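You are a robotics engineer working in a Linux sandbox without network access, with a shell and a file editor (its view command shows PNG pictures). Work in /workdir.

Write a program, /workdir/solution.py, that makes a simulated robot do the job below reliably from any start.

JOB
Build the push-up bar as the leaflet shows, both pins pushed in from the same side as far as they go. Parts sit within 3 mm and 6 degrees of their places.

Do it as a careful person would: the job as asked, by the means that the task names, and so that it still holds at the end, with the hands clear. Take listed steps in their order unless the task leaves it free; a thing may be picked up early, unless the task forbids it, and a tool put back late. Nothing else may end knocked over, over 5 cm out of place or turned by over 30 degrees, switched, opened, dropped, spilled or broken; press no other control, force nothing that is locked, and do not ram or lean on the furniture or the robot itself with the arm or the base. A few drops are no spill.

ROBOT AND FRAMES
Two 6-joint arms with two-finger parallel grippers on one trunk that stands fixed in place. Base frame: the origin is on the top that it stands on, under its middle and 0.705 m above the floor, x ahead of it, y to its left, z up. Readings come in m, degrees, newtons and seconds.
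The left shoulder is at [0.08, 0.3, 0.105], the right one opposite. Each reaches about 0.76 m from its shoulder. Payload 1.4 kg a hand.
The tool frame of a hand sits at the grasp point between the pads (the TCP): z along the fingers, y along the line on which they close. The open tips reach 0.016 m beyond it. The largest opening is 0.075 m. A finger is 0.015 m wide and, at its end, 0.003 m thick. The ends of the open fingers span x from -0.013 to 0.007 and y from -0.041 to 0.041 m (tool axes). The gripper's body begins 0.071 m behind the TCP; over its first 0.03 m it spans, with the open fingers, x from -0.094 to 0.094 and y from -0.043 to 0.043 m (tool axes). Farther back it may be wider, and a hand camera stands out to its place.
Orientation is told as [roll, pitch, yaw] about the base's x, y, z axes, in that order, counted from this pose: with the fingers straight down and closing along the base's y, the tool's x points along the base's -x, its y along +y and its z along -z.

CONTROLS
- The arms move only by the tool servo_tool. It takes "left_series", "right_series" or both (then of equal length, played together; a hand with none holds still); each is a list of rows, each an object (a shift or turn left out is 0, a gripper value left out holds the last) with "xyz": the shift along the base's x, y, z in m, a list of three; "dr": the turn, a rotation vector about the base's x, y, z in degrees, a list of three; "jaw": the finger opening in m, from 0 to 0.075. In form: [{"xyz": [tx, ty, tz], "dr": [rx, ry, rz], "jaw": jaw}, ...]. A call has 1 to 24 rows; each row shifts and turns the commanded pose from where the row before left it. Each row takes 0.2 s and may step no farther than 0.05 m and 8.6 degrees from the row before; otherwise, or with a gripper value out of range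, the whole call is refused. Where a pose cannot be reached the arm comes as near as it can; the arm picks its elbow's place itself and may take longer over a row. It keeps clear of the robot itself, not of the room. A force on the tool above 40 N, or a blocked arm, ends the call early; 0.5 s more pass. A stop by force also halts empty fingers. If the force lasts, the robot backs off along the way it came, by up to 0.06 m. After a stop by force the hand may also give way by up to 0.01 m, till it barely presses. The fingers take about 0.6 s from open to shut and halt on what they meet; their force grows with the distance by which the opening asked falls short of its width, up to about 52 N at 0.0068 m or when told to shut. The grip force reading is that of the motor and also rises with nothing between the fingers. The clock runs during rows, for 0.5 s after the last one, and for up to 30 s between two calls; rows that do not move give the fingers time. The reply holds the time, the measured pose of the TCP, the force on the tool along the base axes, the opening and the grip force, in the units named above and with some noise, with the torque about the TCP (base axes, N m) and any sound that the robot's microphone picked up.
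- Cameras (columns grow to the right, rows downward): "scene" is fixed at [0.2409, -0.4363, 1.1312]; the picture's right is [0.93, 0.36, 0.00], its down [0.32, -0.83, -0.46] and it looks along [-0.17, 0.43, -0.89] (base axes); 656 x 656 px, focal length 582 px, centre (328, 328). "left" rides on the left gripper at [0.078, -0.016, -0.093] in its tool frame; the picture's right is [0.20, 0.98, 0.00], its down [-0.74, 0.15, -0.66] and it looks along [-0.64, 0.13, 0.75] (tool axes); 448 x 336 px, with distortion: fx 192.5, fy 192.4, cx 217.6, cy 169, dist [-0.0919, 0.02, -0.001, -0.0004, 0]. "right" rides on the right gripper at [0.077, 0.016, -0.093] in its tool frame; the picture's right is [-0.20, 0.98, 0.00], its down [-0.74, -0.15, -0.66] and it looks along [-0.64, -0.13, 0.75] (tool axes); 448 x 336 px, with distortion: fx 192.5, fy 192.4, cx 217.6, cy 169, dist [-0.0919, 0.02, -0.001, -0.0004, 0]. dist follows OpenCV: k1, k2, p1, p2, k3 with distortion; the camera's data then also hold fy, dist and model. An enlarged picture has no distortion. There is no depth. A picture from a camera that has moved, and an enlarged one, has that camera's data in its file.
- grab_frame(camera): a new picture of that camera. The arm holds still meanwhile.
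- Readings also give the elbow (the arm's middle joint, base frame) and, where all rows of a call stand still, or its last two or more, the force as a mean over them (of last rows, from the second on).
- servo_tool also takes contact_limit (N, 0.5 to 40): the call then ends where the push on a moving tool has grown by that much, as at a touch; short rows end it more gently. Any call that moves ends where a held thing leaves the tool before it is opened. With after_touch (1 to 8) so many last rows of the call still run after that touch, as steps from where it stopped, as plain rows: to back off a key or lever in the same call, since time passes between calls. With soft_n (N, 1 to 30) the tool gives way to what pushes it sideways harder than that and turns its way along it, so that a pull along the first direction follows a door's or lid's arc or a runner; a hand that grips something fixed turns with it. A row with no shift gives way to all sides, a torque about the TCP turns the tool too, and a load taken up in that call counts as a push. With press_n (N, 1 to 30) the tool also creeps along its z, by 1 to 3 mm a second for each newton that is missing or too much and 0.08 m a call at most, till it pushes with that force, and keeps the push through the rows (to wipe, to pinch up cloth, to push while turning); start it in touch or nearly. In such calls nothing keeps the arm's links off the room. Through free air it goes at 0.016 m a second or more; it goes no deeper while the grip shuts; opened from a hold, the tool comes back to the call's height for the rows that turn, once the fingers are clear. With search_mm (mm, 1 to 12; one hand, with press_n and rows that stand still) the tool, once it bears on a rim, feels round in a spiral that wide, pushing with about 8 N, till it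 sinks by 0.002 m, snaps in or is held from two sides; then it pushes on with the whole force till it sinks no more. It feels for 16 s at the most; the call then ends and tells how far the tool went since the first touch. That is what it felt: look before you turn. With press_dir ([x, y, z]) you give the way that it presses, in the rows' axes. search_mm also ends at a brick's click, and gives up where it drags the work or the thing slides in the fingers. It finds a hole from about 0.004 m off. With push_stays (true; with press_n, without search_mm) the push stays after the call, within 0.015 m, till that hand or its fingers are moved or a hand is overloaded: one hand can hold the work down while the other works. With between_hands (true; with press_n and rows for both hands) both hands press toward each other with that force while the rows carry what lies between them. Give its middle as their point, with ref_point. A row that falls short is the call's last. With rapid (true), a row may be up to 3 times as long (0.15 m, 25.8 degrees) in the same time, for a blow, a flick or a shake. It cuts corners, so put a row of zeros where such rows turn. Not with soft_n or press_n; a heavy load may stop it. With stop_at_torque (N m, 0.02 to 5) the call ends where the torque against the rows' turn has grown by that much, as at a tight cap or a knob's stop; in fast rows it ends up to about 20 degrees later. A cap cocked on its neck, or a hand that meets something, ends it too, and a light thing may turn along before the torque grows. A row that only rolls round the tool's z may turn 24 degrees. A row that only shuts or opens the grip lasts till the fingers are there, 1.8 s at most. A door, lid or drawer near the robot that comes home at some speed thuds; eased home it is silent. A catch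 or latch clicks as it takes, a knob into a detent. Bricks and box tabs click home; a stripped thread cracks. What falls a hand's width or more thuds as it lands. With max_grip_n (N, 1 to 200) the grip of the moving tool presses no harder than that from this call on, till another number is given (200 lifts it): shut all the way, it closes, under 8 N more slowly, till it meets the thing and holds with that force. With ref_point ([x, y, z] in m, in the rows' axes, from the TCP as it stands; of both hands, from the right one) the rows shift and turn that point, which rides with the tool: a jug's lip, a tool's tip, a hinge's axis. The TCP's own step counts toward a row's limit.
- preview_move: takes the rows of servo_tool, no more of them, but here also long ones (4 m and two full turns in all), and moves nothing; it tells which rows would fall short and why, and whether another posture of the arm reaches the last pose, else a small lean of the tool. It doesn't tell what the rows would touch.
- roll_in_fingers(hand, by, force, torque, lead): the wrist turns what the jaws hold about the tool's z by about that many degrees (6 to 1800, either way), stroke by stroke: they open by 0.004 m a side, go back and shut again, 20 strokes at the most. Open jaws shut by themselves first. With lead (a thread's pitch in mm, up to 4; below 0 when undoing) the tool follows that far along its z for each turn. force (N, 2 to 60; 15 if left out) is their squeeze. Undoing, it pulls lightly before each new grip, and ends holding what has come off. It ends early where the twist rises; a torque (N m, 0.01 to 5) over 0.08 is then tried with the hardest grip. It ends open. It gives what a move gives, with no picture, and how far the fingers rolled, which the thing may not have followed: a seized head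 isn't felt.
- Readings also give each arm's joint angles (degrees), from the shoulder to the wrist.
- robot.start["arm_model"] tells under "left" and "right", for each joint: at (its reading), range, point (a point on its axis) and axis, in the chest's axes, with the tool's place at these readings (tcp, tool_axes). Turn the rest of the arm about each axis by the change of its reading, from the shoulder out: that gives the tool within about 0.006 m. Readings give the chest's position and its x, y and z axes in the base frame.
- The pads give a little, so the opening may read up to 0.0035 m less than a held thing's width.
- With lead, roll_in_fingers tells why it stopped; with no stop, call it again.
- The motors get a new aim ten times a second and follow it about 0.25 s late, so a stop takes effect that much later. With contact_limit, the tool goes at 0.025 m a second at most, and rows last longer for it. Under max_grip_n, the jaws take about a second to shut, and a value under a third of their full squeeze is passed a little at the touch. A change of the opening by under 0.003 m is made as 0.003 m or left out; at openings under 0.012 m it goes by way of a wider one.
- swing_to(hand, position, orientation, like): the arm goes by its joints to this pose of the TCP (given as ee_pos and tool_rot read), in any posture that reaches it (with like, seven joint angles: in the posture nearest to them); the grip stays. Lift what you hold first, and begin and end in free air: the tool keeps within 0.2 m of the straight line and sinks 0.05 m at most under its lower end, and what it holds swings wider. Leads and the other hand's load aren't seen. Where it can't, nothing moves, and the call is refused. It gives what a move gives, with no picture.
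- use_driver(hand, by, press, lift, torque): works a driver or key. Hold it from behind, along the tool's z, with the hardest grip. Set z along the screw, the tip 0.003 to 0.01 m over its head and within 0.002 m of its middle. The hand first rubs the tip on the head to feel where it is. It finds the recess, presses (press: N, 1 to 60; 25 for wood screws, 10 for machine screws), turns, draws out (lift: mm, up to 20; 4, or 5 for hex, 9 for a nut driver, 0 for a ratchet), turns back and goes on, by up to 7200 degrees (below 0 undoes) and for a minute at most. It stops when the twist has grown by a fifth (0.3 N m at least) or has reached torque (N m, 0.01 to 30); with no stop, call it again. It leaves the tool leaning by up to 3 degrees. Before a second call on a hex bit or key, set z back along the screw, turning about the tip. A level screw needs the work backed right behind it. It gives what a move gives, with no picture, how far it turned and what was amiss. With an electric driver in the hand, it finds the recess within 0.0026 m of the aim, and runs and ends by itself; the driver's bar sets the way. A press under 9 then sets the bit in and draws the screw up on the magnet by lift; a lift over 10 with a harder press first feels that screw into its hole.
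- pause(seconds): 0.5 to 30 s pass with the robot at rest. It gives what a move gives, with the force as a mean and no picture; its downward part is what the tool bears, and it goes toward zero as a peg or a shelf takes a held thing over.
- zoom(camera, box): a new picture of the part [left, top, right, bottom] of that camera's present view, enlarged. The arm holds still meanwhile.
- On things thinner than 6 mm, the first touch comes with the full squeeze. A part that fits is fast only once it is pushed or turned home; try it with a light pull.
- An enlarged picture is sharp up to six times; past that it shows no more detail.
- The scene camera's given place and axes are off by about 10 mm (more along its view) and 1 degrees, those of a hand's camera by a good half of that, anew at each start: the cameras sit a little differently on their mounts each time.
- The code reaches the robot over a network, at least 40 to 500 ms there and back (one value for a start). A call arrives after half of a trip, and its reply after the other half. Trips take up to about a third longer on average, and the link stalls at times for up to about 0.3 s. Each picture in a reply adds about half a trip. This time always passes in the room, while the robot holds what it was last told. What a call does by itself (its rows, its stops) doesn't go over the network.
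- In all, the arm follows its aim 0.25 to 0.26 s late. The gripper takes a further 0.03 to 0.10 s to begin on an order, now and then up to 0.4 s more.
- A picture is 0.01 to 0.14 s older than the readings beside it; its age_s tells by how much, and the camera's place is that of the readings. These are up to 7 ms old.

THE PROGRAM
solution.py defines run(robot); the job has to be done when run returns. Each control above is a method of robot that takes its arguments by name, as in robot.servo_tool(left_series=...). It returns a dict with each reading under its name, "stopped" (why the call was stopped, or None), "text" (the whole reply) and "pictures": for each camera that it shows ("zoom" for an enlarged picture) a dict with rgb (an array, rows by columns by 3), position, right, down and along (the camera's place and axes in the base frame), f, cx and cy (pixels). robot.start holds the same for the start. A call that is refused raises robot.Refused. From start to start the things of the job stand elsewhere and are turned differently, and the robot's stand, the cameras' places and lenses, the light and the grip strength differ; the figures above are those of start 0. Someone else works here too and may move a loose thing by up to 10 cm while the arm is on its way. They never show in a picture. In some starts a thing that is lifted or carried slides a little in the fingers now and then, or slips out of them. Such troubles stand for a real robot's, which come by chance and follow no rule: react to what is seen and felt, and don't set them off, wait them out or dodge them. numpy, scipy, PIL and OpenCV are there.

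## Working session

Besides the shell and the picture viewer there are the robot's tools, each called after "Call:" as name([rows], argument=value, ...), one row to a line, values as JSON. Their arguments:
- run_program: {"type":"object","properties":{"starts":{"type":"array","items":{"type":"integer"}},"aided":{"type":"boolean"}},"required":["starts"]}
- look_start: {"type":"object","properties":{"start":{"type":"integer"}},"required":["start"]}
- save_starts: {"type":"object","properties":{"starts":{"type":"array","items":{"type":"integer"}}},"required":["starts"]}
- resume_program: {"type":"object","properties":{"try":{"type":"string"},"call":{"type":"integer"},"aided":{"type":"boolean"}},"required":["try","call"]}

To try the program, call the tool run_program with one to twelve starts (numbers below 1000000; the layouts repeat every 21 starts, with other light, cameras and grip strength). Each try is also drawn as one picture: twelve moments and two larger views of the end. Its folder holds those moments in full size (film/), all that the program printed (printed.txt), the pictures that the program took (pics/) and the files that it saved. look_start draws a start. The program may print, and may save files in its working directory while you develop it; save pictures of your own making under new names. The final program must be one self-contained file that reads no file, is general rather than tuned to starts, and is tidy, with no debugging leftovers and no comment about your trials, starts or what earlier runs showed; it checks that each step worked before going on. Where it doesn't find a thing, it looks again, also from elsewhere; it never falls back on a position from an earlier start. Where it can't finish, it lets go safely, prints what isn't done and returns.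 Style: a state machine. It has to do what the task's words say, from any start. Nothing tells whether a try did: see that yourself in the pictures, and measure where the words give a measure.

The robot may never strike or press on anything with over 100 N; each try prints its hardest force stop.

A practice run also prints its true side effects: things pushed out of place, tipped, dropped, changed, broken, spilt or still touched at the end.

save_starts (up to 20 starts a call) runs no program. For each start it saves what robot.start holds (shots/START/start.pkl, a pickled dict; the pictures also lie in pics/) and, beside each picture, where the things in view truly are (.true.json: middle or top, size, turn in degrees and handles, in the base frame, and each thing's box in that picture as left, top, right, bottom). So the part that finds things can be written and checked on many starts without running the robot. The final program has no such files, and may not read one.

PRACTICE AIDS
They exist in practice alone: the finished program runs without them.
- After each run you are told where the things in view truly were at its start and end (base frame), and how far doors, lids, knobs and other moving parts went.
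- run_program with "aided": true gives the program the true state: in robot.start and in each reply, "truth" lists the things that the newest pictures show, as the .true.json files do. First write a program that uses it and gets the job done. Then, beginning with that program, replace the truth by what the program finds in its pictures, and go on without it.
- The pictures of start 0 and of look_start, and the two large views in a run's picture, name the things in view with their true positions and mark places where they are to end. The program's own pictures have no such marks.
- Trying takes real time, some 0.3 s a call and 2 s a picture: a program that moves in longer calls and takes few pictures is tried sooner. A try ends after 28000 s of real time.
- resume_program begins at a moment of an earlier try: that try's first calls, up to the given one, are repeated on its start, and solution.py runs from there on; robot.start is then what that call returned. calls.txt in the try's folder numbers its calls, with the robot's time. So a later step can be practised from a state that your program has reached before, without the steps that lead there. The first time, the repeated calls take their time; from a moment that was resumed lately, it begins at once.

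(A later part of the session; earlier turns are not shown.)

```bash
cd /workdir && cat src/world.py src/find.py src/devrun.py src/dev.py src/x3.py
```

```text
# -------------------------------------------------------------------- world

FLAT = spread((0.8, 0.8, 0.2), (0.05, 0.05, 0.3))
WOBBLY = spread(0.5, (1.0, 0.8, 0.8))
IN_PLACE = spread((2, 2, 1.5), 2)
LYING = spread((3, 3, 0.4), (0.5, 0.5, 3))      # in the base frame
LEANING = spread(4, 6)
IN_FINGERS = spread((2.5, 1.5, 2.5), (1.2, 3.5, 1.2))
SLID = spread((6, 1.5, 6), (1.5, 12, 1.5))
STEADY = spread(0.5, 0.25)
SEEN, CLEARLY_SEEN = 0.55, 0.85     # shares of a thing's edges that a picture bears out
PIXELS_PER_M = 2400


def around(point, radius):
    return point + corners(*[(-radius, radius)] * 3)


class World:
    """The robot and the things as they are believed to stand, kept in line with pictures."""

    def __init__(self, robot):
        self.robot = robot
        self.arms = {hand: Arm(robot, hand) for hand in SIDE}
        self.lens = robot.start["pictures"]["scene"]
        self.eye = Body("scene", local=camera_pose(self.lens))
        self.stand = Body("stand", stand_shape())
        self.sole, self.tray = Thing(sole_kind()), Thing(tray_kind())
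        self.parts = [Thing(kind, holder, self.tray) for kind in (upright_kind(), bar_kind(), pin_kind())
                      for holder in kind.holders]
        self.sole.lies = self.tray.lies = True
        self.known = set(self.parts)

    def things(self):
        """The things whose places are known."""
        return [thing for thing in (self.sole, self.tray, *self.parts)
                if all(link in self.known for link in thing.chain() if isinstance(link, Thing))]

    def family(self, body):
        return [thing for thing in self.things() if body in thing.chain()]

    def machine(self):
        return [self.stand, *self.arms["left"].bodies, *self.arms["right"].bodies]

    def blockers(self):
        return self.machine() + self.things()

    def play(self, thing):
        """How far a thing that is not held may be from where it is believed to be."""
        axes = block_diag(*[thing.pose[:3, :3]] * 2)
        return axes.T @ LYING @ axes if thing.lies else IN_PLACE

    def ground(self, points):
        """Heights of the flat tops under some points."""
        tops = Solids([self.stand, *(thing for thing in (self.sole, self.tray) if thing in self.known)])
        return np.max([z * (tops.distance(level(points[:, :2], z - 0.001)) < 0)
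                       for z in (TRAY_FLOOR, RACK_TOP, SOLE_HEIGHT)], axis=0)

    # ---- taking pictures

    def zoom(self, points, arm=None):
        """A picture of these points, by the arm's camera or else the scene camera."""
        camera, lens = (arm.camera, arm.lens) if arm else (self.eye, self.lens)
        size = np.array(lens["rgb"].shape[1::-1])
        rays = np.clip(project(camera, 1.0, 0.0, points)[0], -1.4, 1.4)
        rays *= 1 + lens.get("dist", [0.0])[0] * (rays ** 2).sum(1, keepdims=True).clip(0, 1.5)
        pixels = np.clip(rays * lens["f"] + [lens["cx"], lens["cy"]], 0, size)
        low, high = pixels.min(0), pixels.max(0)
        needed = 1.15 * ((high - low) / size).max() + 0.03
        fine_enough = lens["f"] / np.linalg.norm(points.mean(0) - camera.pose[:3, 3]) / PIXELS_PER_M
        span = np.floor(size * np.clip(max(needed, fine_enough), 0.17, 1))
        corner = np.floor(np.clip((low + high - span) / 2, 0, size - span))
        box = [int(v) for v in (*corner, *(corner + span))]
        return Picture(self.robot.zoom(camera=camera.name, box=box)["pictures"]["zoom"], camera)

    def overview(self):
        return Picture(self.robot.grab_frame(camera="scene")["pictures"]["scene"], self.eye)

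    def sees(self, pictures, *bodies):
        """Whether the pictures show the bodies where they are believed to be (None: not in view)."""
        blockers = self.blockers()
        shares, counts = np.array([support([picture], bodies, blockers) for picture in pictures]).T
        if counts.sum() <= 15:
            return None
        return bool(shares @ counts > SEEN * counts.sum() - 3 and (shares[counts > 60] > 0.35).all())

    # ---- fitting

    def look(self, arms, points, loose):
        """Takes pictures of the points and fits the hands, the sole, the tray and the loose bodies.
        Returns the hands and loose bodies that the pictures do not bear out."""
        pictures = [self.zoom(points, arm) for arm in arms]
        if Solids(self.machine()).hide(self.eye, points).mean() < 0.75:
            pictures.append(self.zoom(points))
        return self.refit(arms, pictures, loose)

    def refit(self, arms, pictures, loose):
        things, tools = self.things(), [arm.tool for arm in arms]
        free = {arm.tool: arm.drift.doubt(arm.q) for arm in arms}
        free |= {thing: FLAT for thing in (self.sole, self.tray) if thing in things} | loose
        fixed = [body for body in (self.stand, *things)
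                 if not any(arm.tool in body.chain() for arm in self.arms.values())]
        own = {body: self.family(body) or [body, self.sole] for body in free}
        before = {body: body.local for body in free}
        bodies = list(dict.fromkeys(itertools.chain(fixed, *(own[body] for body in loose))))
        doubts = Match(pictures, bodies, free, self.blockers(), (self.sole, self.tray)).doubts
        verdicts = {body: self.sees(pictures, *own[body]) for body in free if body not in tools}
        verdicts |= {tool: self.sees([picture], *fixed) for tool, picture in zip(tools, pictures)}
        missing = [body for body in (*tools, *loose) if verdicts[body] is False]
        for body in free:
            if not verdicts[body] or any(other in loose for other in missing):
                body.local = before[body]
            elif body in tools:
                arms[tools.index(body)].learn(doubts[body])
        return missing

    def aim_scene_camera(self):
        """Corrects the scene camera's place by the arms' base plates."""
        picture, machine, prior = self.overview(), self.machine(), self.eye.local
        Match([picture], [self.stand], {self.eye: spread((7, 7, 12), 0.9)}, machine)
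        if support([picture], [self.stand], machine)[0] < SEEN:
            self.eye.local = prior

    def aim_hand_camera(self, arm, pictures):
        """Corrects a hand camera's place on its mount by the fingers."""
        hand = [arm.tool, *arm.fingers]
        Match(pictures, arm.fingers, {arm.camera: spread((3.5, 3.5, 7), 0.5)}, hand)
        if support(pictures, arm.fingers, hand)[0] < SEEN:
            arm.camera.local = arm.mount

    def level(self, pictures, loose):
        """Lays the sole and the tray flat, where they and the loose bodies suit the pictures best."""
        things = [thing for thing in (self.sole, self.tray) if thing in self.known]
        free = {thing: spread((10, 10, 0.05), (0.02, 0.02, 2)) for thing in things} | loose
        priors = {body: body.local for body in free}
        for thing in things:
            where = thing.pose
            heading = spin(EZ, math.degrees(math.atan2(where[1, 0], where[0, 0])))
            priors[thing] = shifted(heading @ thing.kind.restings[0], where[:3, 3] * [1, 1, 0])
        fit(pictures, [self.stand, *self.things()], free, self.blockers(), (4, 4, 4, 3, 2, 2, 2), priors)

    # ---- finding

    def confirm(self, thing):
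        """Whether a thing has a known place, and the scene camera shows nothing against it."""
        if thing not in self.things():
            return False
        was, pictures = thing.local, [self.zoom(thing.cloud())]
        Match(pictures, [thing], {thing: self.play(thing)}, self.blockers())
        verdict = self.sees(pictures, thing)
        if not verdict or gap(was, thing.local)[0] < 0.001:
            thing.local = was
        return verdict is not False

    def find(self, thing, picture, centre, radius, arm=None, hints=()):
        """Seeks a thing around a point of the picture, and makes sure of it in a closer picture,
        which is returned (None if it is not found). Hints are further poses to try."""
        was, parent, found = thing.pose, thing.parent, []
        for where, thing.lies in self.guesses(thing, picture, centre, radius, hints):
            thing.place(nearest_twin(thing.kind, where, was))
            closer, family = self.zoom(thing.cloud(), arm), self.family(thing)
            if thing.lies and thing in self.parts:
                self.bed(thing, closer)
            else:
                Match([closer], family, {thing: self.play(thing) + spread(3, 0.4)}, self.blockers())
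            if (self.sees([closer], *family) and colour_match(closer, thing, self.blockers()) > 0.2
                    and not self.doubles(thing)):
                found.append((support([closer], family, self.blockers())[0], thing.pose, thing.lies, closer))
                if found[-1][0] > CLEARLY_SEEN or thing not in self.parts:
                    break
        if not found:
            thing.place(was, parent)
            self.known.discard(thing)
            return None
        _, thing.local, thing.lies, closer = max(found, key=lambda item: item[0])
        return closer

    def guesses(self, thing, picture, centre, radius, hints):
        """The few poses of a thing that suit a picture best, each with whether it lies loose."""
        self.known.discard(thing)
        small = thing in self.parts
        covers = self.machine() + [part for part in self.things() if part in self.parts]
        places = propose(picture, thing, centre, radius, self.ground if small else lambda _: 0.0, covers)
        for where in places[:3]:
            middle = pose(apply(where, thing.shape.middle()))
            places.append(middle @ spin(EZ, 180) @ inv(middle) @ where)
        self.known.add(thing)
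        family, ranked = self.family(thing), []
        for k, where in enumerate([*places, *hints]):
            thing.place(where)
            thing.lies = k < len(places) or not small
            fit([picture], family, {thing: 4 * self.play(thing)}, self.blockers(), (4, 3, 2, 2), spacing=3.0)
            share, count = support([picture], family, self.blockers())
            merit = share * count / (count + 5) + 0.3 * colour_match(picture, thing, self.blockers())
            if not self.doubles(thing):
                ranked.append((merit, thing.pose, thing.lies))
        return distinct(thing.kind, [guess[1:] for guess in sorted(ranked, key=lambda guess: -guess[0])], 4)

    def doubles(self, thing):
        """Whether a thing has been put where another of its kind is."""
        return any(other is not thing and other.kind is thing.kind
                   and np.linalg.norm(other.cloud().mean(0) - thing.cloud().mean(0)) < 0.012 for other in self.things())

    def bed(self, part, picture):
        """Fits a loose part to a picture. It may lean on something, but its low end is on a flat top."""
        flat, blockers, best = part.pose, self.blockers(), (-1.0, None)
        for doubt in (self.play(part) + spread(3, 0.4), LEANING):
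            Match([picture], [part], {part: doubt}, blockers)
            cloud, ray = part.cloud(), (part.pose - picture.camera.pose)[:3, 3]
            floor = np.min([self.ground(cloud + shift) for shift in level(rectangle(0.008, 0.008), 0)], axis=0)
            part.place(shifted(part.pose, -(cloud[:, 2] - floor).min() * ray / ray[2]))
            fit([picture], [part], {part: self.play(part)}, blockers, (3, 3, 2, 2))
            share = support([picture], [part], blockers)[0]
            if share > best[0] + 0.05:
                best = (share, part.pose)
            if share > CLEARLY_SEEN:
                break
        part.local = best[1]
        part.lies = part.pose[2, :3] @ flat[2, :3] > math.cos(math.radians(3))

# ------------------------------------------------------------------ finding

def likeness(colours, kind):
    """How well colours suit a kind of thing, from 0 to 1."""
    red, green, blue = np.moveaxis(np.log(colours.astype(np.float32) + 4), -1, 0)
    tint = np.stack([red - green, blue - green, green - math.log(128)], -1)
    return np.exp(-0.5 * (((tint - kind.tint[:3]) / kind.tint[3:]) ** 2).sum(-1))


def inner_points(thing):
    """Points within the first solid of a thing, where its colour shows."""
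    hull = thing.shape.hulls[0]
    return np.random.default_rng(0).dirichlet(np.full(len(hull), 2.5 / len(hull)), 24) @ hull


def colour_match(picture, thing, blockers):
    points = apply(thing.pose, inner_points(thing))
    points = points[picture.shows(points, Solids([body for body in blockers if body is not thing]))]
    if not len(points):
        return 0.0
    u, v = np.round(picture.project(points)[0]).astype(int).T
    return float(likeness(picture.rgb[v, u], thing.kind).mean())


def propose(picture, thing, centre, radius, ground, covers, count=6):
    """The likeliest resting poses of a thing within a radius of a point, best first.
    ground gives the height of the surface under points."""
    probe = Body(thing.name, thing.shape)
    size = np.linalg.norm(probe.cloud()[:, :2], axis=1).max().clip(0.05)
    pixel = np.linalg.norm(picture.camera.pose[:3, 3] - [*centre[:2], 0]) / picture.f
    shrink = max(1, round(max(radius / 90, size / 40) / pixel))
    edges, step = picture.field(shrink), 1.3 * shrink * pixel
    colours = cv2.resize(picture.rgb, edges.shape[1::-1], interpolation=cv2.INTER_AREA)
    read = picture.reader(np.dstack([edges, likeness(colours, thing.kind)]), shrink, covers)
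    marks = np.arange(-radius, radius, step)
    spots = corners(marks, marks, [0])
    spots = spots[np.hypot(*spots[:, :2].T) < radius] + [*centre[:2], 0]
    spots[:, 2] = ground(spots)

    def votes(at, points):
        return read(picture.project(at[:, None] + points)[0])

    patch = corners(*[np.linspace(-size / 3, size / 3, 4)] * 2, [0.01])
    spots = spots[votes(spots, patch)[..., 2].max(1) > 0.25]
    found, inside = [], inner_points(thing)
    yaws = np.arange(0, 360, math.degrees(1.5 * step / size)) if len(spots) else []
    for resting, yaw in itertools.product(thing.kind.restings, yaws):
        lying = spin(EZ, yaw) @ resting
        probe.local = shifted(lying, spots.mean(0))
        points, ways = picture.outline(probe, Solids([probe]), size / pixel / 6, whole=True)
        direction = doubled(picture.normals(probe, points, ways)[1])
        score = np.einsum("spc,pc->s", votes(spots, apply(lying, points))[..., :2], direction) / len(points)
        best = np.argsort(-score)[:len(spots) // 30 + 5]
        score = score[best] + 0.4 * votes(spots[best], apply(lying, inside))[..., 2].mean(1)
        found.append((score.max(), shifted(lying, spots[best[score.argmax()]])))
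    ranked = [(where,) for _, where in sorted(found, key=lambda item: -item[0])]
    return [where for where, in distinct(thing.kind, ranked, count)]


def distinct(kind, guesses, count):
    """The first so many guesses, each led by a pose, that are not much like an earlier one."""
    chosen = []
    for guess in guesses:
        gaps = (gap(guess[0], nearest_twin(kind, other[0], guess[0])) for other in chosen)
        if len(chosen) < count and all(distance > 0.01 or angle > 12 for distance, angle in gaps):
            chosen.append(guess)
    return chosen

# ---------------------------------------------------------------- dev run
import sys as _sys, types as _types, os as _os
_m=_types.ModuleType('_sol'); _sys.modules['_sol']=_m
for _k,_v in list(globals().items()):
    if isinstance(_v,type) and _v.__module__==__name__: _v.__module__='_sol'; setattr(_m,_k,_v)
class _P(_pickle.Pickler):
    def persistent_id(self,o): return 'robot' if isinstance(o,Rec) else None
_N=[0]; _REC=[None]
import builtins as _b
def print(*a,**k):
    with open('dev.txt','a') as f: _b.print(*a,file=f)
    if any(w in str(a[0]) for w in ('SETBACK','Not done','is built')): _b.print(*a)
def _n(): return _N[0]+len(_REC[0].log)-1
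def _truth(): 
    return next((r['truth'] for _,_,r in _REC[0].log[::-1] if r.get('truth')),None)
def _errs(things,limit=1.2):
    s=''; tr=_truth()
    for t in (things if tr else []):
        c=(lambda p:(p.min(0)+p.max(0))/2)(np.vstack(t.shape.hulls)); c=apply(t.pose,c)*1000
        o=[o for o in tr if t.name in o['name']]
        if o:
            o=min(o,key=lambda o:np.linalg.norm(np.array(o['centre'])*1000-c)); e=c-np.array(o['centre'])*1000
            if np.abs(e).max()>limit: s+=' ERR%s%s'%(t.name[:3],_v(e))
    return s
def _v(a): return '('+' '.join('%.1f'%x for x in a)+')'
_refit=World.refit
def _refit2(self,arms,ps,loose):
    t0=_time.process_time(); b4={b:b.local for b in [*loose,self.sole,self.tray]}; e0=[a.drift.error(a.q) for a in arms]
    out=_refit(self,arms,ps,loose); bl=self.blockers(); th=self.things()
    s='   #%d'%_n()
    for p in ps: s+=' [%s'%p.camera.name[0]+''.join(' %s%.0f/%d'%(t.name[0],100*r[0],r[1]) for t in th for r in [support([p],[t],bl)] if r[1]>12)+']'
    for a,e in zip(arms,e0):
        d=mmdeg(a.drift.error(a.q)-e)
        if np.abs(d).max()>1: s+=' d%s%s'%(a.hand[0].upper(),_v(d))
    for b in b4:
        d=mmdeg(twist_to(b4[b],b.local))
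        if np.abs(d).max()>1: s+=' d%s%s'%(b.name[:4],_v(d))
    s+=_errs([t for t in th if t is not self.tray and (t.parent is not self.tray or t in loose)],1.6)
    if out: s+=' MISSING '+','.join(b.name for b in out)
    print(s,'%.0fs'%(_time.process_time()-t0))
    ims=[draw(p,th,bl) for p in ps]; H=max(i.shape[0] for i in ims)
    cv2.imwrite('look_%03d.jpg'%_n(),np.hstack([cv2.resize(i,(i.shape[1]*H//i.shape[0],H)) for i in ims]))
    return out
World.refit=_refit2
_sight=Job.sight
def _sight2(self):
    o=_sight(self); t=self.target; w=nearest_twin(t.kind,self.part.pose,t.back(0))
    print('      short %.1f aside %.1f turned %.1f'%(o[0]*1000,o[1]*1000,o[2]),_v(1000*apply(inv(t.body.pose)@w@inv(t.lying),-t.depth*EZ)[:2]),'w%.1f'%(1000*self.arm.width))
    return o
Job.sight=_sight2
_ep=Job.expect_part
def _ep2(self,seated=False):
    _ep(self,seated)
    if seated: print('      seated %.1f'%(1000*self.target.offset(self.part)[0]))
Job.expect_part=_ep2
_confirm=World.confirm
def _confirm2(self,t):
    b4=t.local; o=_confirm(self,t); d=mmdeg(twist_to(b4,t.local))
    if t in self.known and (not o or np.abs(d).max()>0): print('   confirm#%d'%_n(),t.name,o,_v(d))
    return o
World.confirm=_confirm2
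_find=World.find
def _find2(self,t,p,c,r,arm=None,hints=()):
    t0=_time.process_time(); o=_find(self,t,p,c,r,arm,hints)
    print('   find#%d'%_n(),t.name,p.camera.name,_v(c*1000),'->',o and _v(t.pose[:3,3]*1000)+_v(t.pose[:3,2])+' %.2f'%support([o],[t],self.blockers())[0],'%.0fs'%(_time.process_time()-t0))
    if o: cv2.imwrite('find_%03d.jpg'%_n(),draw(o,self.things(),self.blockers()))
    return o
World.find=_find2
_step=Job.step
def _step2(self,state):
    if state.name in ('SURVEY','CHOOSE','CARRY','ENTER','RECOVER','PUSH','INSPECT','RELEASE'): _P(open('ck_%03d_%s.pkl'%(_n(),state.name),'wb')).dump((self,state.name))
    t0=_time.process_time()
    print('%s #%d t=%.0f'%(state.name,_n(),self.arm.reply['clock']))
    if 'before' in globals(): before(self,state)
    try: new=_step(self,state)
    except Exception as e:
        print('  SETBACK #%d'%_n(),type(e).__name__,e)
        if not isinstance(e,Setback): print('SETBACK',_tb.format_exc())
        if len(self.setbacks)>=DEV_SETBACKS: return State.DONE
        raise
    if state is State.CHOOSE and new is not State.INSPECT:
        T=self.part.pose@self.grasp.pose; print('  plan',self.arm.hand,self.part.name,'->',self.target.name,'z in part',_v(self.grasp.pose[:3,2]),'%.0fs'%(_time.process_time()-t0))
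    if state is State.WAKE: print('  mounts',[_v(mmdeg(twist_to(a.mount,a.camera.local))) for a in self.world.arms.values()])
    if state in (State.SURVEY,State.INSPECT): print('  ',[(t.name,_v(t.pose[:3,3]*1000),round(math.degrees(math.atan2(t.pose[1,0],t.pose[0,0])),1)) for t in (self.world.sole,self.world.tray)],[bool(s.part) for s in self.seats],_errs(self.world.things()))
    if state is State.CHECK: print('  released',_errs([self.part],0))
    return new
Job.step=_step2
DEV_SETBACKS=5
def run(robot):
    robot=Rec(robot); _REC[0]=robot
    try:
        if RESUME and robot.start['clock']>0:
            class U(_pickle.Unpickler):
                def persistent_load(self,i): return robot
            job,state=U(open(RESUME,'rb')).load(); _N[0]=int(RESUME.split('ck_')[1][:3]); state=State[state]
            if 'patch' in globals(): state=patch(job,state)
            job.run(state)
        else: Job(robot).run()
    finally: robot.save()

# ---------------------------------------------------------------- dev helpers
import pickle as _pickle, time as _time, traceback as _tb
np.set_printoptions(precision=2, suppress=True, linewidth=200)
class Rec:
    """records every call"""
    def __init__(self, robot):
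        self._r = robot; self.start = robot.start; self.Refused = robot.Refused; self.log = [("start", {}, self._strip(robot.start))]
    def _strip(self, r):
        out = dict(r)
        out["pictures"] = {k: {a: b for a, b in p.items() if a != "rgb"} for k, p in r.get("pictures", {}).items()}
        return out
    def __getattr__(self, name):
        if name.startswith('__'): raise AttributeError(name)
        def f(**kw):
            try:
                r = getattr(self._r, name)(**kw)
            except self.Refused as e:
                self.log.append((name, kw, {"refused": str(e)})); raise
            self.log.append((name, kw, self._strip(r)))
            return r
        return f
    def save(self):
        _pickle.dump(self.log, open("log.pkl", "wb"))
def truth(r, name):
    return [o for o in r["truth"] if o["name"] == name]
def tool_frame(yaw, lean=0.0, side=0.0):
    return turn(EZ, yaw) @ turn(EY, -lean) @ turn(EX, side) @ TOOL_DOWN
def mmdeg(t): return np.r_[t[:3]*1000, np.degrees(t[3:])]
def draw(p,bodies,blockers,k=1,spacing=4):
    im=cv2.resize(np.ascontiguousarray(p.rgb[:,:,::-1]),None,fx=k,fy=k,interpolation=cv2.INTER_CUBIC); so=Solids(blockers)
    for b in bodies:
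        pts,ways=p.outline(b,so,spacing)
        if not len(pts): continue
        px,n=p.normals(b,pts,ways); off,c=p.edges_near(px,n,3)
        for (u,v),o,cc in zip(px,off,c):
            cv2.circle(im,(int(round(((u+.5)*k-.5)*16)),int(round(((v+.5)*k-.5)*16))),14,(0,255,0) if abs(o)<1.2 and cc>FAINT else (255,0,255),-1,cv2.LINE_AA,4)
    return im
DEV_SETBACKS=18; MOST_SETBACKS=40
_DROPS={'upright':[0.55,0.85,None,0.3,None],'grip bar':[0.6,0.3,None],'pin':[0.5,0.7,0.4,None,None,None,0.2,0.9]}
_hover=Job.hover
def _hover2(self,target):
    L=_DROPS[self.part.name]; share=L.pop(0) if L and target.name!='stage' else None
    if share is None: return _hover(self,target)
    arm=self.arm; sw=arm.swing
    def swing(path):
        del arm.swing
        sw(path[:max(1,int(share*len(path)))]); print('   DROP at',_v(1000*self.part.pose[:3,3])); arm.grip(self.grasp.width+0.02); arm.grip(0.0)
        raise Setback('dropped on purpose')
    arm.swing=swing
    try: _hover(self,target)
    finally: arm.__dict__.pop('swing',None)
Job.hover=_hover2
```

```bash
cd /workdir && cat src/shapes.py
```

```text
# ------------------------------------------------------------------ shapes

def rectangle(length, width):
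    return np.array([[-1, -1], [1, -1], [1, 1], [-1, 1]]) * [length / 2, width / 2]


def circle(radius, count=20):
    angles = np.arange(count) * 2 * math.pi / count
    return radius * np.c_[np.cos(angles), np.sin(angles)]


def rounded(length, width, radius, count=4):
    angles = np.linspace(0, math.pi / 2, count + 1)
    centres = rectangle(length - 2 * radius, width - 2 * radius)
    return np.vstack([c + radius * np.c_[np.cos(angles + k), np.sin(angles + k)]
                      for k, c in zip(np.radians([180, 270, 0, 90]), centres)])


def level(outline, z):
    return np.c_[outline, np.full(len(outline), z)]


def corners(xs, ys, zs):
    return np.array(list(itertools.product(xs, ys, zs)), float)


def rod(a, b, radius):
    """Corners of an eight-sided rod from a to b."""
    across = np.linalg.svd([np.subtract(b, a)])[2][1:]
    return np.vstack([end + circle(radius * 1.05, 8) @ across for end in (a, b)])


class Shape:
    """Edges that can show in a picture, and convex solids that hide or block other things.
    An edge marked as smooth shows only where it is part of the silhouette. The solids hide
    a margin beyond themselves; with gloss, the edges may seem to lie that far off."""

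    def __init__(self, margin=-0.0002, gloss=0.0):
        self.margin, self.gloss = margin, gloss
        self.edges, self.solids, self.hulls = np.zeros((0, 13)), [], []

    def middle(self):
        points = np.vstack(self.hulls)
        return (points.min(0) + points.max(0)) / 2

    def edge(self, a, b, face1, face2, smooth=False):
        stops = np.linspace(a, b, math.ceil(np.linalg.norm(b - a) / 0.025) + 1)
        self.edges = np.vstack([self.edges, *([*p, *q, *face1, *face2, smooth] for p, q in zip(stops, stops[1:]))])

    def solid(self, points):
        planes = ConvexHull(points).equations
        self.solids.append(planes[np.unique(planes.round(6), axis=0, return_index=True)[1]])
        self.hulls.append(np.array(points, float))
        return self

    def prism(self, outline, low, high, frame=np.eye(4), caps=(0, 1), smooth=False):
        """The edges of an anticlockwise outline in the frame's x-y plane, drawn out along its z."""
        ring = [apply(frame, level(outline, z)) for z in (low, high)]
        axis = frame[:3, 2]
        sides = [unit(np.cross(b - a, axis)) for a, b in zip(ring[0], np.roll(ring[0], -1, 0))]
        for i, side in enumerate(sides):
            self.edge(ring[0][i], ring[1][i], sides[i - 1], side, smooth)
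            for cap in caps:
                after = ring[cap][(i + 1) % len(sides)]
                self.edge(ring[cap][i], after, side, axis * (2 * cap - 1), smooth)
        return self

    def block(self, size, low, high, at=(0, 0), caps=(0, 1)):
        outline = rectangle(*size) + at
        self.prism(outline, low, high, caps=caps)
        return self.solid(np.vstack([level(outline, low), level(outline, high)]))

    def lathe(self, profile, frame=np.eye(4), rims=None, count=36):
        """A convex profile of (radius, z), from low to high, turned about the frame's z."""
        rings = [apply(frame, level(circle(r, count), z)) for r, z in profile]
        steps = np.diff([(0, profile[0][1]), *profile, (0, profile[-1][1])], axis=0)
        outward = circle(1, 2 * count)[1::2]
        faces = [level(dz * outward, -dr) @ frame[:3, :3].T / math.hypot(dr, dz) for dr, dz in steps]
        for k, ring in enumerate(rings):
            for i in range(count):
                self.edge(ring[i], ring[(i + 1) % count], faces[k][i], faces[k + 1][i],
                          rims is not None and k not in rims)
                if k:
                    self.edge(rings[k - 1][i], ring[i], faces[k][i - 1], faces[k][i], True)
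        return self.solid(np.vstack([ring[::2] for ring in rings]))

    def loft(self, sections):
        """The silhouette of a body through four-cornered sections; the first is its tip."""
        for k, (a, b) in enumerate(zip(sections, sections[1:])):
            middle, faces = (a.mean(0) + b.mean(0)) / 2, []
            for i, j in zip(range(4), (1, 2, 3, 0)):
                face = unit(np.cross(a[j] - b[i], b[j] - a[i]))
                faces.append(face * np.sign(face @ ((a[i] + a[j] + b[i] + b[j]) / 4 - middle)))
            for i in range(4):
                self.edge(a[i], b[i], faces[i - 1], faces[i], True)
                if k == 0:
                    self.edge(a[i], a[(i + 1) % 4], faces[i], EZ, True)
            self.solid(np.vstack([a, b]))
        return self

    def opening(self, outline, frame):
        """The rim of a hole in the face whose outward normal is the frame's z."""
        ring = apply(frame, level(outline, 0))
        for a, b in zip(ring, np.roll(ring, -1, 0)):
            self.edge(a, b, frame[:3, 2], frame[:3, 2])
        return self


class Body:
    """A thing or camera, placed relative to its parent (none: the base frame)."""

    def __init__(self, name, shape=None, local=None, parent=None):
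        self.name, self.shape, self.parent = name, shape, parent
        self.local = np.eye(4) if local is None else local

    @property
    def pose(self):
        return self.local if self.parent is None else self.parent.pose @ self.local

    def place(self, where, parent=None):
        self.parent = parent
        self.local = where if parent is None else inv(parent.pose) @ where

    def chain(self):
        return [self] + (self.parent.chain() if self.parent else [])

    def cloud(self):
        return apply(self.pose, np.vstack(self.shape.hulls))


class Solids:
    """The solids of some bodies as they stand, in the base frame."""

    def __init__(self, bodies):
        self.planes, self.owners, balls = [], [], []
        for body in bodies:
            where = body.pose
            for planes, hull in zip(body.shape.solids, body.shape.hulls):
                normals = planes[:, :3] @ where[:3, :3].T
                self.planes.append(np.c_[normals, planes[:, 3] - normals @ where[:3, 3]])
                self.owners.append(body)
                middle = hull.mean(0)
                balls.append([*apply(where, middle), np.linalg.norm(hull - middle, axis=1).max()])
        self.balls, self.stack = np.array(balls), np.vstack(self.planes)
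        self.firsts = np.cumsum([0] + [len(planes) for planes in self.planes[:-1]])

    def distance(self, points):
        """At least how far each point is from the nearest solid."""
        heights = self.stack[:, :3] @ points.T + self.stack[:, 3:]
        return np.maximum.reduceat(heights, self.firsts).min(0)

    def hide(self, camera, points, owner=None):
        """Which points of the owner lie behind or in a solid, seen from the camera."""
        eye, hidden = camera.pose[:3, 3], np.zeros(len(points), bool)
        rays, centres = points - eye, self.balls[:, :3] - eye
        lengths, along = np.maximum((rays * rays).sum(1), 1e-12), centres @ rays.T
        share = np.clip(along / lengths, 0, 1)
        apart = (centres * centres).sum(1)[:, None] - 2 * share * along + share * share * lengths
        close = apart < (self.balls[:, 3:] + 0.005) ** 2
        for k in np.flatnonzero(close.any(1)):
            near, planes, body = np.flatnonzero(close[k] & ~hidden), self.planes[k], self.owners[k]
            if body is not camera and len(near):
                margin = -0.0002 if body is owner else body.shape.margin
                height = planes[:, :3] @ eye + planes[:, 3] - margin
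                slope = rays[near] @ planes[:, :3].T
                cut = -height / np.where(np.abs(slope) < 1e-12, 1e-12, slope)
                enter = np.where(slope < -1e-12, cut, 0).max(1)
                leave = np.where(slope >= -1e-12, cut, 1).min(1)
                hidden[near] = np.maximum(enter, 0) < np.minimum(leave, 1)
        return hidden


# ------------------------------------------------------- things of the job

ALONG_X = pose(rotation=np.array([EY, EZ, EX]).T)
SOLE_HEIGHT, SOCKET_X, TENON = 0.024, 0.105, 0.016
UPRIGHT_HALF, UPRIGHT_TOP, HOLE_Z = 0.025, 0.1, 0.078
BAR_RADIUS, PIN_RADIUS, PIN_HEAD, PIN_SHAFT = 0.018, 0.009, 0.018, 0.056
TRAY_FLOOR, RACK_TOP, RACK_XS, PIN_HOLDER_XS = 0.004, 0.02, (-0.105, -0.035), (0.04, 0.105)
SOCKET = rectangle(0.021, 0.031)


def facing_y(side, y, x, z):
    return pose([x, side * y, z], turn(EX, -90 * side))


def sole_shape():
    """Origin in the middle of the top face. It stands on low feet."""
    shape = Shape().block((0.27, 0.1), 0.003 - SOLE_HEIGHT, 0)
    for end in (-1, 1):
        shape.opening(SOCKET, pose([end * SOCKET_X, 0, 0]))
    return shape


def socket_shape():
    return Shape().opening(SOCKET, np.eye(4)).solid(np.vstack([level(SOCKET, z) for z in (-TENON, 0)]))


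def upright_shape():
    """Origin in the middle of the shoulder, the slot along x."""
    half, xs = 0.0249, (-0.0149, 0.0149)
    cheek = [(half, 0.0942), (0.0221, 0.0998), (0.011, 0.0998), (0.0075, 0.0942), (0.0075, 0.0602)]
    outline = np.array([(-half, 0), (half, 0), *cheek, *[(-y, z) for y, z in cheek[::-1]]])
    shape = Shape().prism(outline, *xs, ALONG_X).solid(corners(xs, (-half, half), (0, 0.0602)))
    for side in (-1, 1):
        section = cheek[:4] + [(0.0075, 0.05), (half, 0.05)]
        shape.solid([[x, side * y, z] for x in xs for y, z in section])
        shape.opening(circle(0.0048), facing_y(side, half, 0, HOLE_Z))
    return shape.block((0.0198, 0.0298), -TENON, 0, caps=(0,))


def bar_shape():
    """Origin in the middle, the length along x, the holes along y."""
    shape = Shape().lathe([(0.0179, -0.0886), (0.0179, 0.0886)], ALONG_X)
    for end in (-1, 1):
        shape.block((0.031, 0.0135), -BAR_RADIUS, BAR_RADIUS, at=(end * 0.1045, 0))
        for side in (-1, 1):
            shape.opening(circle(0.0053), facing_y(side, 0.00675, end * SOCKET_X, 0))
    return shape


def pin_shape():
    """Origin under the head, the shaft along -z."""
    head = [(0.008, 0), (PIN_RADIUS, 0.001), (PIN_RADIUS, PIN_HEAD - 0.002), (0.007, PIN_HEAD)]
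    shaft = [(0.0016, -PIN_SHAFT), (0.004, 0.0024 - PIN_SHAFT), (0.004, 0)]
    return Shape(gloss=0.0006).lathe(head, rims=(1, 2)).lathe(shaft, rims=(1,))


def tray_shape():
    """Origin on the table under the middle; with the rack, the pin holders and the bar's clips."""
    shape = Shape().prism(rounded(0.3002, 0.2206, 0.0215), 0.003, 0.0104, smooth=True)
    shape.solid(corners((-0.14, 0.14), (-0.1, 0.1), (0, TRAY_FLOOR)))
    shape.block((0.12, 0.054), TRAY_FLOOR, RACK_TOP, at=(-0.07, 0.055))
    for x in RACK_XS:
        shape.opening(rectangle(0.022, 0.032), pose([x, 0.055, RACK_TOP]))
    for x in PIN_HOLDER_XS:
        shape.lathe([(0.012, TRAY_FLOOR), (0.012, 0.028)], pose([x, 0.055, 0]))
        shape.opening(circle(0.0068), pose([x, 0.055, 0.028]))
    for s in (-1, 1):
        shape.solid(corners((-0.135, 0.135), (s * 0.105, s * 0.109), (0.003, 0.01)))
        shape.solid(corners((s * 0.145, s * 0.149), (-0.095, 0.095), (0.003, 0.01)))
        for y in (-0.0655, -0.0445):
            shape.solid(corners((s * 0.097, s * 0.113), (y - 0.003, y + 0.003), (TRAY_FLOOR, 0.018)))
    return shape


# ----------------------------------------------------------- robot's shape

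def stand_shape():
    """The arms' base plates and the camera pole, in the base frame."""
    shape = Shape(margin=0.003)
    for hand in SIDE:
        plate = rounded(0.07, 0.2, 0.007, 1) + arm_foot(hand)[:2]
        shape.prism(plate, 0, 0.002, smooth=True)
    shape.solid(rod((0, 0, 0), (0, 0, 0.045), 0.052)).solid(rod((0, 0, 0), (0, 0, 0.1), 0.036))
    return shape.solid(rod((0, 0, 0), (0, 0, 0.8), 0.021)).solid(rod((0, 0, 0.7), (0, 0, 0.85), 0.06))


def link_shapes():
    """Foot, upper arm, forearm and wrist link, each in the frame that links() gives."""
    sets = [
        [rod((0, 0, 0.003), (0, 0, 0.07), 0.038), rod((0.02, -0.04, 0.105), (0.02, 0.04, 0.105), 0.04)],
        [corners((-0.035, 0.035), (-0.04, 0.04), (0, UPPER_ARM + 0.04))],
        [corners((-0.04, 0.07), (-0.045, 0.045), (-0.03, 0.09)),
         corners((0.05, FOREARM + 0.03), (-0.033, 0.033), (0.03, 0.09))],
        [corners((-0.03, 0.035), (-0.035, 0.035), (-0.06, 0.03)),
         rod((0.03, 0, -WRIST_LINK), (0.085, 0, -WRIST_LINK), 0.03)],
    ]
    shapes = [Shape(margin=0.012) for _ in sets]
    for shape, solids in zip(shapes, sets):
        for points in solids:
            shape.solid(points)
    return shapes


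def palm_shape():
    shape = Shape(margin=0.005).solid(corners((-0.094, 0.012), (-0.043, 0.043), (-0.09, -0.06)))
    shape.solid(rod((-0.044, 0, -0.085), (-0.044, 0, -0.18), 0.03))
    return shape.solid(rod((-0.02, 0, -0.125), (0.06, 0, -0.12), 0.008))


def finger_sections(side):
    """Cross sections of a finger from its tip back, with its pad in the plane y = 0."""
    table = [(0.016, 0.0057, -0.0047, 0.0029, 0.0026), (0.0, 0.0068, -0.0184, 0.0047, 0.006),
             (-0.02, 0.0085, -0.0316, 0.0087, 0.0118), (-0.04, 0.0089, -0.0453, 0.0168, 0.02),
             (-0.052, 0.01, -0.092, 0.028, 0.028), (-0.07, 0.01, -0.092, 0.032, 0.032)]
    return np.array([[(front, 0, z), (front, side * thick, z), (back, side * stout, z), (back, 0, z)]
                     for z, front, back, thick, stout in table])


def finger_shape(side):
    sections = finger_sections(side)
    shape = Shape(margin=0.002).loft(sections[:4])
    return shape.solid(np.vstack(sections[3:5])).solid(np.vstack(sections[4:]))
```

```bash
cd /workdir && cat tmp/ed.py tmp/p1.py tmp/p5.py tmp/pv.py tmp/lib.py; cat runs/020_start9/dev.txt | cut -c1-220 | head -120
```

```text
def sub(path, old, new):
    path='/workdir/src/%s.py'%path; s=open(path).read(); assert s.count(old)==1,(path,old,s.count(old)); open(path,'w').write(s.replace(old,new))
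def cut(path,a,b,new):
    path='/workdir/src/%s.py'%path; s=open(path).read(); i=s.index(a); j=s.index(b,i) if b else len(s); open(path,'w').write(s[:i]+new+s[j:])
exec(open('/workdir/tmp/lib.py').read())
def setup(i,shift=(0,0),dyaw=0):
    class R:
        start=pickle.load(open(f'shots/{i}/start.pkl','rb'))
        class Refused(Exception): pass
    tr={o['name']:o for o in json.load(open(f'shots/{i}/pics/000_scene.true.json'))['things']}
    j=Job(R); w=j.world
    w.sole.local=pose(np.r_[np.add(tr['bar sole']['centre'][:2],shift),.024],turn(EZ,tr['bar sole']['yaw']+dyaw)); w.tray.local=pose(tr['bar tray']['centre'][:2]+[0],turn(EZ,tr['bar tray']['yaw']))
    w.known|={w.sole,w.tray}
    for a in w.arms.values():
        a.swing=lambda path,a=a:a.stands_at(forward(a.hand,np.array(path[-1])))
        a.stands_at(forward(a.hand,np.array(PARKING[a.hand][0],float)))
    j.map_table()
    return j
def lean(g): return round(math.degrees(math.atan2(-g.pose[2,0],-g.pose[2,2])))
def simulate(j,stop=None):
    out=''
    for _ in range(12):
        try:
            if j.choose() is State.INSPECT: break
            a,p=j.arm,j.part
            pl=[x for x in j.planners(p) if x.arm is a][0]; r0=pl.pick(p.kind,p.pose,j.grasp)[0]; r,tw=pl.put(j.target,j.grasp)
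            out+=' |%s%s%s %d %.1f %.1f'%('R:' if a.hand=='right' else '',p.name[:3],'' if j.target in j.seats else '*',lean(j.grasp),r0,r)
            a.width=j.grasp.width+SPARE
            j.travel(a,p.pose@j.grasp.pose@pose(-stand_off(p.kind,j.grasp)*EZ)); a.stands_at(p.pose@j.grasp.pose); p.place(p.pose,a.hold); a.width=j.grasp.width
            a.stands_at(shifted(a.tool.pose,LIFT*EZ)); j.hover(j.target)
            if j.target in j.pin_seats:
                j.world.look=lambda arms,*a:setattr(arms[0].drift,'q',arms[0].q)
                t=j.target
                if not j.watch():
                    j.sight=lambda:0; j.play=None; t1=time.time(); j.show_pin(); out+=(' B%s'%(apply(inv(j.world.sole.pose),j.target.body.pose[:3,3])*100).round() if j.play is STEADY else ' NOSHOW')+'%.0fs'%(time.time()-t1)
                if len(j.lookers)<2: pass
                else:
                    c=apply(inv(j.target.body.pose),j.helper.camera.pose[:3,3]); d=np.linalg.norm(c); out+=' W(d%.2f ax%.1f el%d)'%(d,c[2]/d,math.degrees(math.asin((j.helper.camera.pose[2,3]-.102)/d)))
                if j.target is not t: j.park(j.helper); j.hover(t)
                if j.target.body.local[1,3]>0: out+=' +side'
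            a.stands_at(j.tool_at(j.target.back(0))@pose(-stand_off(p.kind,j.grasp)*EZ)); j.target.take(p); a.width=j.grasp.width+SPARE
            if j.target in j.seats: j.target.part=p
            j.park(j.helper)
            if stop and stop(j): break
        except Setback as e: out+=' FAIL %s'%e; break
    return out
if __name__=='__main__':
  for i in map(int,sys.argv[1:]):
    j=setup(i); t0=time.time()
    print('%2d'%i+simulate(j),'%.0fs'%(time.time()-t0),flush=True)
exec(open('/workdir/tmp/p1.py').read().split("if __name__")[0])
rng=np.random.default_rng(1)
for k in range(4):
  for i in range(20):
    while True:
        a=rng.uniform(0,6.283); sh=rng.uniform(.06,.1)*np.array([math.cos(a),math.sin(a)]); dy=rng.uniform(-15,15)
        j=setup(i,sh,dy); w=j.world
        pts=apply(w.sole.pose,corners(np.linspace(-.135,.135,15),np.linspace(-.05,.05,6),[-.018]))
        if Solids([w.stand,w.tray]).distance(pts).min()>.005 and np.abs(apply(inv(w.tray.pose),pts)[:,:2]/[.155,.115]).max(1).min()>1: break
    t0=time.time(); print('%2d'%i,sh.round(3).tolist(),round(dy,1),(w.sole.pose[:2,3]*1000).round(),simulate(j),'%.0fs'%(time.time()-t0),flush=True)
exec(open('/workdir/tmp/lib.py').read())
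import re
P=pickle.load(open('runs/021_start9/prev.pkl','rb'))
class R:
    start=pickle.load(open('shots/9/start.pkl','rb'))
w=World(R)
def feats(hand,q,oq):
    arm=w.arms[hand]; o=w.arms['left' if hand=='right' else 'right']; o.stands_at(forward(o.hand,oq))
    foot,upper,fore,wrist,tool=links(hand,q); pr=HAND_PROBES
    h=apply(tool,pr[:,:3]+np.outer(pr[:,5],EY)*.075/2); a=np.vstack([apply(fore,FOREARM_PROBES),apply(wrist,WRIST_PROBES)])
    out=[]
    for so in (Solids([w.stand]),Solids(o.bodies)):
        d=so.distance(h)-pr[:,3]; out+=[d[pr[:,5]!=0].min(),d[pr[:,5]==0].min(),(so.distance(a)-.04).min()]
    own=apply(inv(upper),h); own[:,2]-=own[:,2].clip(-SHOULDER_UP,UPPER_ARM)
    out.append((np.linalg.norm(own,axis=1)-pr[:,3]).min()-.05)
    out.append((h[:,2]-pr[:,3]).min())
    return np.array(out)*1000,Planner(arm,[w.stand,*o.bodies]).rate_joints(q,tool,.075)
if __name__=='__main__':
  rows=[]
  for hand,qs,oq,t in P:
    m=re.search(r'row (\d+): ([^;]*); short by ([\d.]+)',t)
    if m:
        k=int(m[1])-1; f,r=feats(hand,qs[k],oq)
        if r>0.0: rows.append((m[2][-8:],hand,f.round(),round(r,2),m[3],(forward(hand,qs[k])[:3,3]*1000).round(),qs[k].round()))
  print(len(rows))
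  for r in sorted(rows,key=lambda r:(r[0],-r[3]))[:45]: print(*r)
import os,json,pickle,glob,sys,time
os.chdir('/workdir')
exec(''.join(open('src/%s.py'%n).read() for n in 'head kin shapes kinds vis find arm world plan job dev'.split() if os.path.exists('src/%s.py'%n)))
def montage(ims,n,path,w=None):
    if w: ims=[cv2.resize(i,(w,int(i.shape[0]*w/i.shape[1])),interpolation=cv2.INTER_AREA) for i in ims]
    H=max(i.shape[0] for i in ims); W=max(i.shape[1] for i in ims)
    ims=[np.pad(i,((0,H-i.shape[0]),(0,W-i.shape[1]),(0,0))) for i in ims]
    while len(ims)%n: ims.append(ims[0]*0)
    cv2.imwrite(path,np.vstack([np.hstack(ims[k:k+n]) for k in range(0,len(ims),n)]))
CARRY #34 t=51
   DROP at (219.4 43.5 63.3)
  SETBACK #37 Setback dropped on purpose
RECOVER #37 t=58
SURVEY #38 t=59
   find#49 upright scene (220.7 40.3 0.0) -> (235.6 32.5 39.0)(0.8 -0.6 0.0) 0.93 26s
   [('sole', '(168.9 -46.6 24.0)', 48.0), ('tray', '(408.9 198.7 0.3)', 34.7)] [False, False, False, False, False]  ERRsol(-0.1 -0.6 1.5)
CHOOSE #49 t=66
  plan left upright -> spot z in part (1.0 0.0 -0.0) 1s
FETCH #49 t=66
   #53 [l s98/71 t74/87 u95/175 g86/102] [s s93/134 t92/133 u90/250 g87/97] 1s
   #56 [l s97/73 t79/74 u96/176 g87/101] [s s93/134 t92/132 u92/204 g86/97] dL(1.2 -2.0 0.3 -0.0 0.1 0.1) 0s
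   #59 [l s96/71 t66/70 u87/181 g86/101] [s s94/157 t92/132 u90/124 g86/97] 1s
CARRY #62 t=113
   DROP at (208.0 202.2 59.7)
  SETBACK #65 Setback dropped on purpose
RECOVER #65 t=120
SURVEY #66 t=121
   find#78 upright scene (207.8 202.6 0.0) -> (204.5 208.6 21.7)(-0.1 -1.0 0.0) 0.88 31s
   [('sole', '(169.3 -46.4 24.0)', 48.1), ('tray', '(408.8 198.9 0.3)', 34.8)] [False, False, False, False, False]  ERRsol(0.3 -0.4 1.5)
CHOOSE #78 t=128
  plan left upright -> spot z in part (1.0 0.0 -0.0) 3s
FETCH #78 t=128
   #82 [l s72/65 t34/242 u13/179 u72/49 g83/106] [s s98/72 t95/274 u6/307 u76/329 g87/97] ERRupr(48.9 -84.0 6.8) MISSING upright 4s
  SETBACK #82 Setback not seen as expected: upright
RECOVER #82 t=171
SURVEY #83 t=176
   confirm#89 upright False (0.0 0.0 0.0 0.0 0.0 0.0)
   find#95 upright scene (204.5 208.6 0.0) -> (145.4 292.7 14.9)(0.1 -1.0 0.0) 0.91 33s
   [('sole', '(169.3 -46.4 24.0)', 48.1), ('tray', '(408.8 198.9 0.3)', 34.8)] [False, False, False, False, False]  ERRsol(0.3 -0.4 1.5)
CHOOSE #95 t=185
  plan right upright -> spot z in part (-0.7 0.0 -0.7) 1s
FETCH #95 t=15
   #100 [r t87/170 u77/126 u94/137] [s s97/72 t98/308 u94/171 u91/206 g93/122 p97/40] dR(23.4 -1.9 2.7 -1.5 3.7 -1.6) 1s
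   #103 [r u91/311] [s t94/140 u90/293 u79/299] 1s
   #106 [r u92/308] [s t95/140 u89/280 u80/299] 1s
  SETBACK #107 Setback the right arm was stopped: None
RECOVER #107 t=237
SURVEY #109 t=239
   [('sole', '(169.1 -46.5 24.0)', 48.1), ('tray', '(408.7 198.8 0.3)', 34.8)] [False, False, False, False, False]  ERRsol(0.1 -0.5 1.5) ERRtra(-1.3 -0.2 0.3) ERRupr(-1.4 0.0 -0.3) ERRpin(-1.4 -0.1 0.2)
CHOOSE #119 t=248
  plan right upright -> spot z in part (-0.7 0.0 -0.7) 1s
FETCH #119 t=248
   #123 [r u92/310] [s t95/139 u89/297 u79/299] 1s
   #126 [r u93/307] [s t95/139 u88/281 u79/299] 1s
  SETBACK #127 Setback the right arm was stopped: None
RECOVER #127 t=264
SURVEY #129 t=267
   [('sole', '(169.1 -46.5 24.0)', 48.1), ('tray', '(408.6 198.8 0.2)', 34.8)] [False, False, False, False, False]  ERRsol(0.1 -0.5 1.5) ERRtra(-1.3 -0.2 0.2) ERRupr(-1.4 0.0 -0.4) ERRpin(-1.4 -0.2 0.1)
CHOOSE #139 t=276
  plan right upright -> spot z in part (-0.7 0.0 -0.7) 1s
FETCH #139 t=276
   #143 [r u90/310] [s t95/139 u90/295 u79/299] 0s
   #146 [r u92/306] [s t95/139 u89/284 u79/299] 1s
  SETBACK #147 Setback the right arm was stopped: None
RECOVER #147 t=291
SURVEY #149 t=294
   [('sole', '(169.1 -46.5 24.0)', 48.1), ('tray', '(408.6 198.7 0.2)', 34.8)] [False, False, False, False, False]  ERRsol(0.1 -0.5 1.5) ERRtra(-1.4 -0.3 0.2) ERRupr(-1.3 0.1 -0.9) ERRupr(-1.5 0.0 -0.4) ERRpin(-1.5 -0.2 
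CHOOSE #159 t=302
  plan right upright -> spot z in part (-0.7 0.0 -0.7) 1s
FETCH #159 t=302
   #163 [r u92/312] [s t95/141 u90/293 u79/299] 0s
   #166 [r u91/303] [s t95/140 u90/271 u79/299] 0s
  SETBACK #167 Setback the right arm was stopped: None
RECOVER #167 t=318
SURVEY #169 t=321
   [('sole', '(169.1 -46.5 24.0)', 48.1), ('tray', '(408.6 198.7 0.2)', 34.7)] [False, False, False, False, False]  ERRsol(0.1 -0.5 1.5) ERRtra(-1.4 -0.3 0.2) ERRupr(-1.4 0.0 -0.9) ERRupr(-1.5 0.0 -0.4) ERRpin(-1.5 -0.2 
CHOOSE #179 t=329
  plan right upright -> spot z in part (-0.7 0.0 -0.7) 2s
FETCH #179 t=329
   #183 [r u91/311] [s t95/141 u91/292 u79/299] 0s
   #186 [r u91/301] [s t95/142 u89/279 u79/299] 1s
  SETBACK #187 Setback the right arm was stopped: None
RECOVER #187 t=345
SURVEY #189 t=348
   [('sole', '(169.1 -46.5 24.0)', 48.1), ('tray', '(408.6 198.7 0.2)', 34.7)] [False, False, False, False, False]  ERRsol(0.1 -0.5 1.5) ERRtra(-1.4 -0.3 0.2) ERRupr(-1.5 0.1 -1.0) ERRupr(-1.5 0.0 -0.5) ERRpin(-1.5 -0.2 
CHOOSE #199 t=356
  plan right upright -> spot z in part (-0.7 0.0 -0.7) 1s
FETCH #199 t=356
   #203 [r u91/306] [s t95/142 u91/294 u79/299] 0s
   #206 [r u91/301] [s t95/142 u90/272 u80/299] 0s
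  SETBACK #207 Setback the right arm was stopped: None
RECOVER #207 t=372
SURVEY #209 t=375
   [('sole', '(169.1 -46.5 24.0)', 48.1), ('tray', '(408.6 198.7 0.2)', 34.7)] [False, False, False, False, False]  ERRsol(0.1 -0.5 1.5) ERRtra(-1.4 -0.3 0.2) ERRupr(-1.5 0.1 -1.0) ERRupr(-1.5 0.0 -0.5) ERRpin(-1.5 -0.2 
CHOOSE #219 t=383
  plan right upright -> spot z in part (-0.7 0.0 -0.7) 1s
FETCH #219 t=383
   #223 [r u94/316] [s t95/141 u90/294 u79/299] 1s
   #226 [r u91/301] [s t95/141 u90/269 u79/299] 0s
  SETBACK #227 Setback the right arm was stopped: None
RECOVER #227 t=399
SURVEY #229 t=401
   [('sole', '(169.1 -46.5 24.0)', 48.1), ('tray', '(408.6 198.7 0.1)', 34.7)] [False, False, False, False, False]  ERRsol(0.1 -0.5 1.5) ERRtra(-1.4 -0.3 0.1) ERRupr(-1.4 0.0 -1.0) ERRupr(-1.5 0.0 -0.5) ERRpin(-1.5 -0.2 
CHOOSE #239 t=410
  plan right upright -> spot z in part (-0.7 0.0 -0.7) 1s
FETCH #239 t=410
   #243 [r u92/315] [s t95/141 u91/293 u79/299] 0s
   #246 [r u92/304] [s t95/141 u91/276 u79/299] 0s
  SETBACK #247 Setback the right arm was stopped: None
RECOVER #247 t=426
  SETBACK #248 Refused it found no way there; nothing moved
SETBACK Traceback (most recent call last):
  File "solution.py", line 2215, in _step2
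    try: new=_step(self,state)
             ~~~~~^^^^^^^^^^^^
  File "solution.py", line 1619, in step
    return getattr(self, state.name.lower())()
           ~~~~~~~~~~~~~~~~~~~~~~~~~~~~~~~~~^^
  File "solution.py", line 2070, in recover
    each.rebase()
    ~~~~~~~~~~~^^
  File "solution.py", line 1042, in rebase
    self.note(self.robot.swing_to(hand=self.hand, position=list(reply[self.hand + "_ee_pos"]),
              ~~~~~~~~~~~~~~~~~~~^^^^^^^^^^^^^^^^^^^^^^^^^^^^^^^^^^^^^^^^^^^^^^^^^^^^^^^^^^^^^
                                  orientation=list(reply[self.hand + "_tool_rot"])))
                                  ^^^^^^^^^^^^^^^^^^^^^^^^^^^^^^^^^^^^^^^^^^^^^^^^^
  File "solution.py", line 2118, in f
    r = getattr(self._r, name)(**kw)
```

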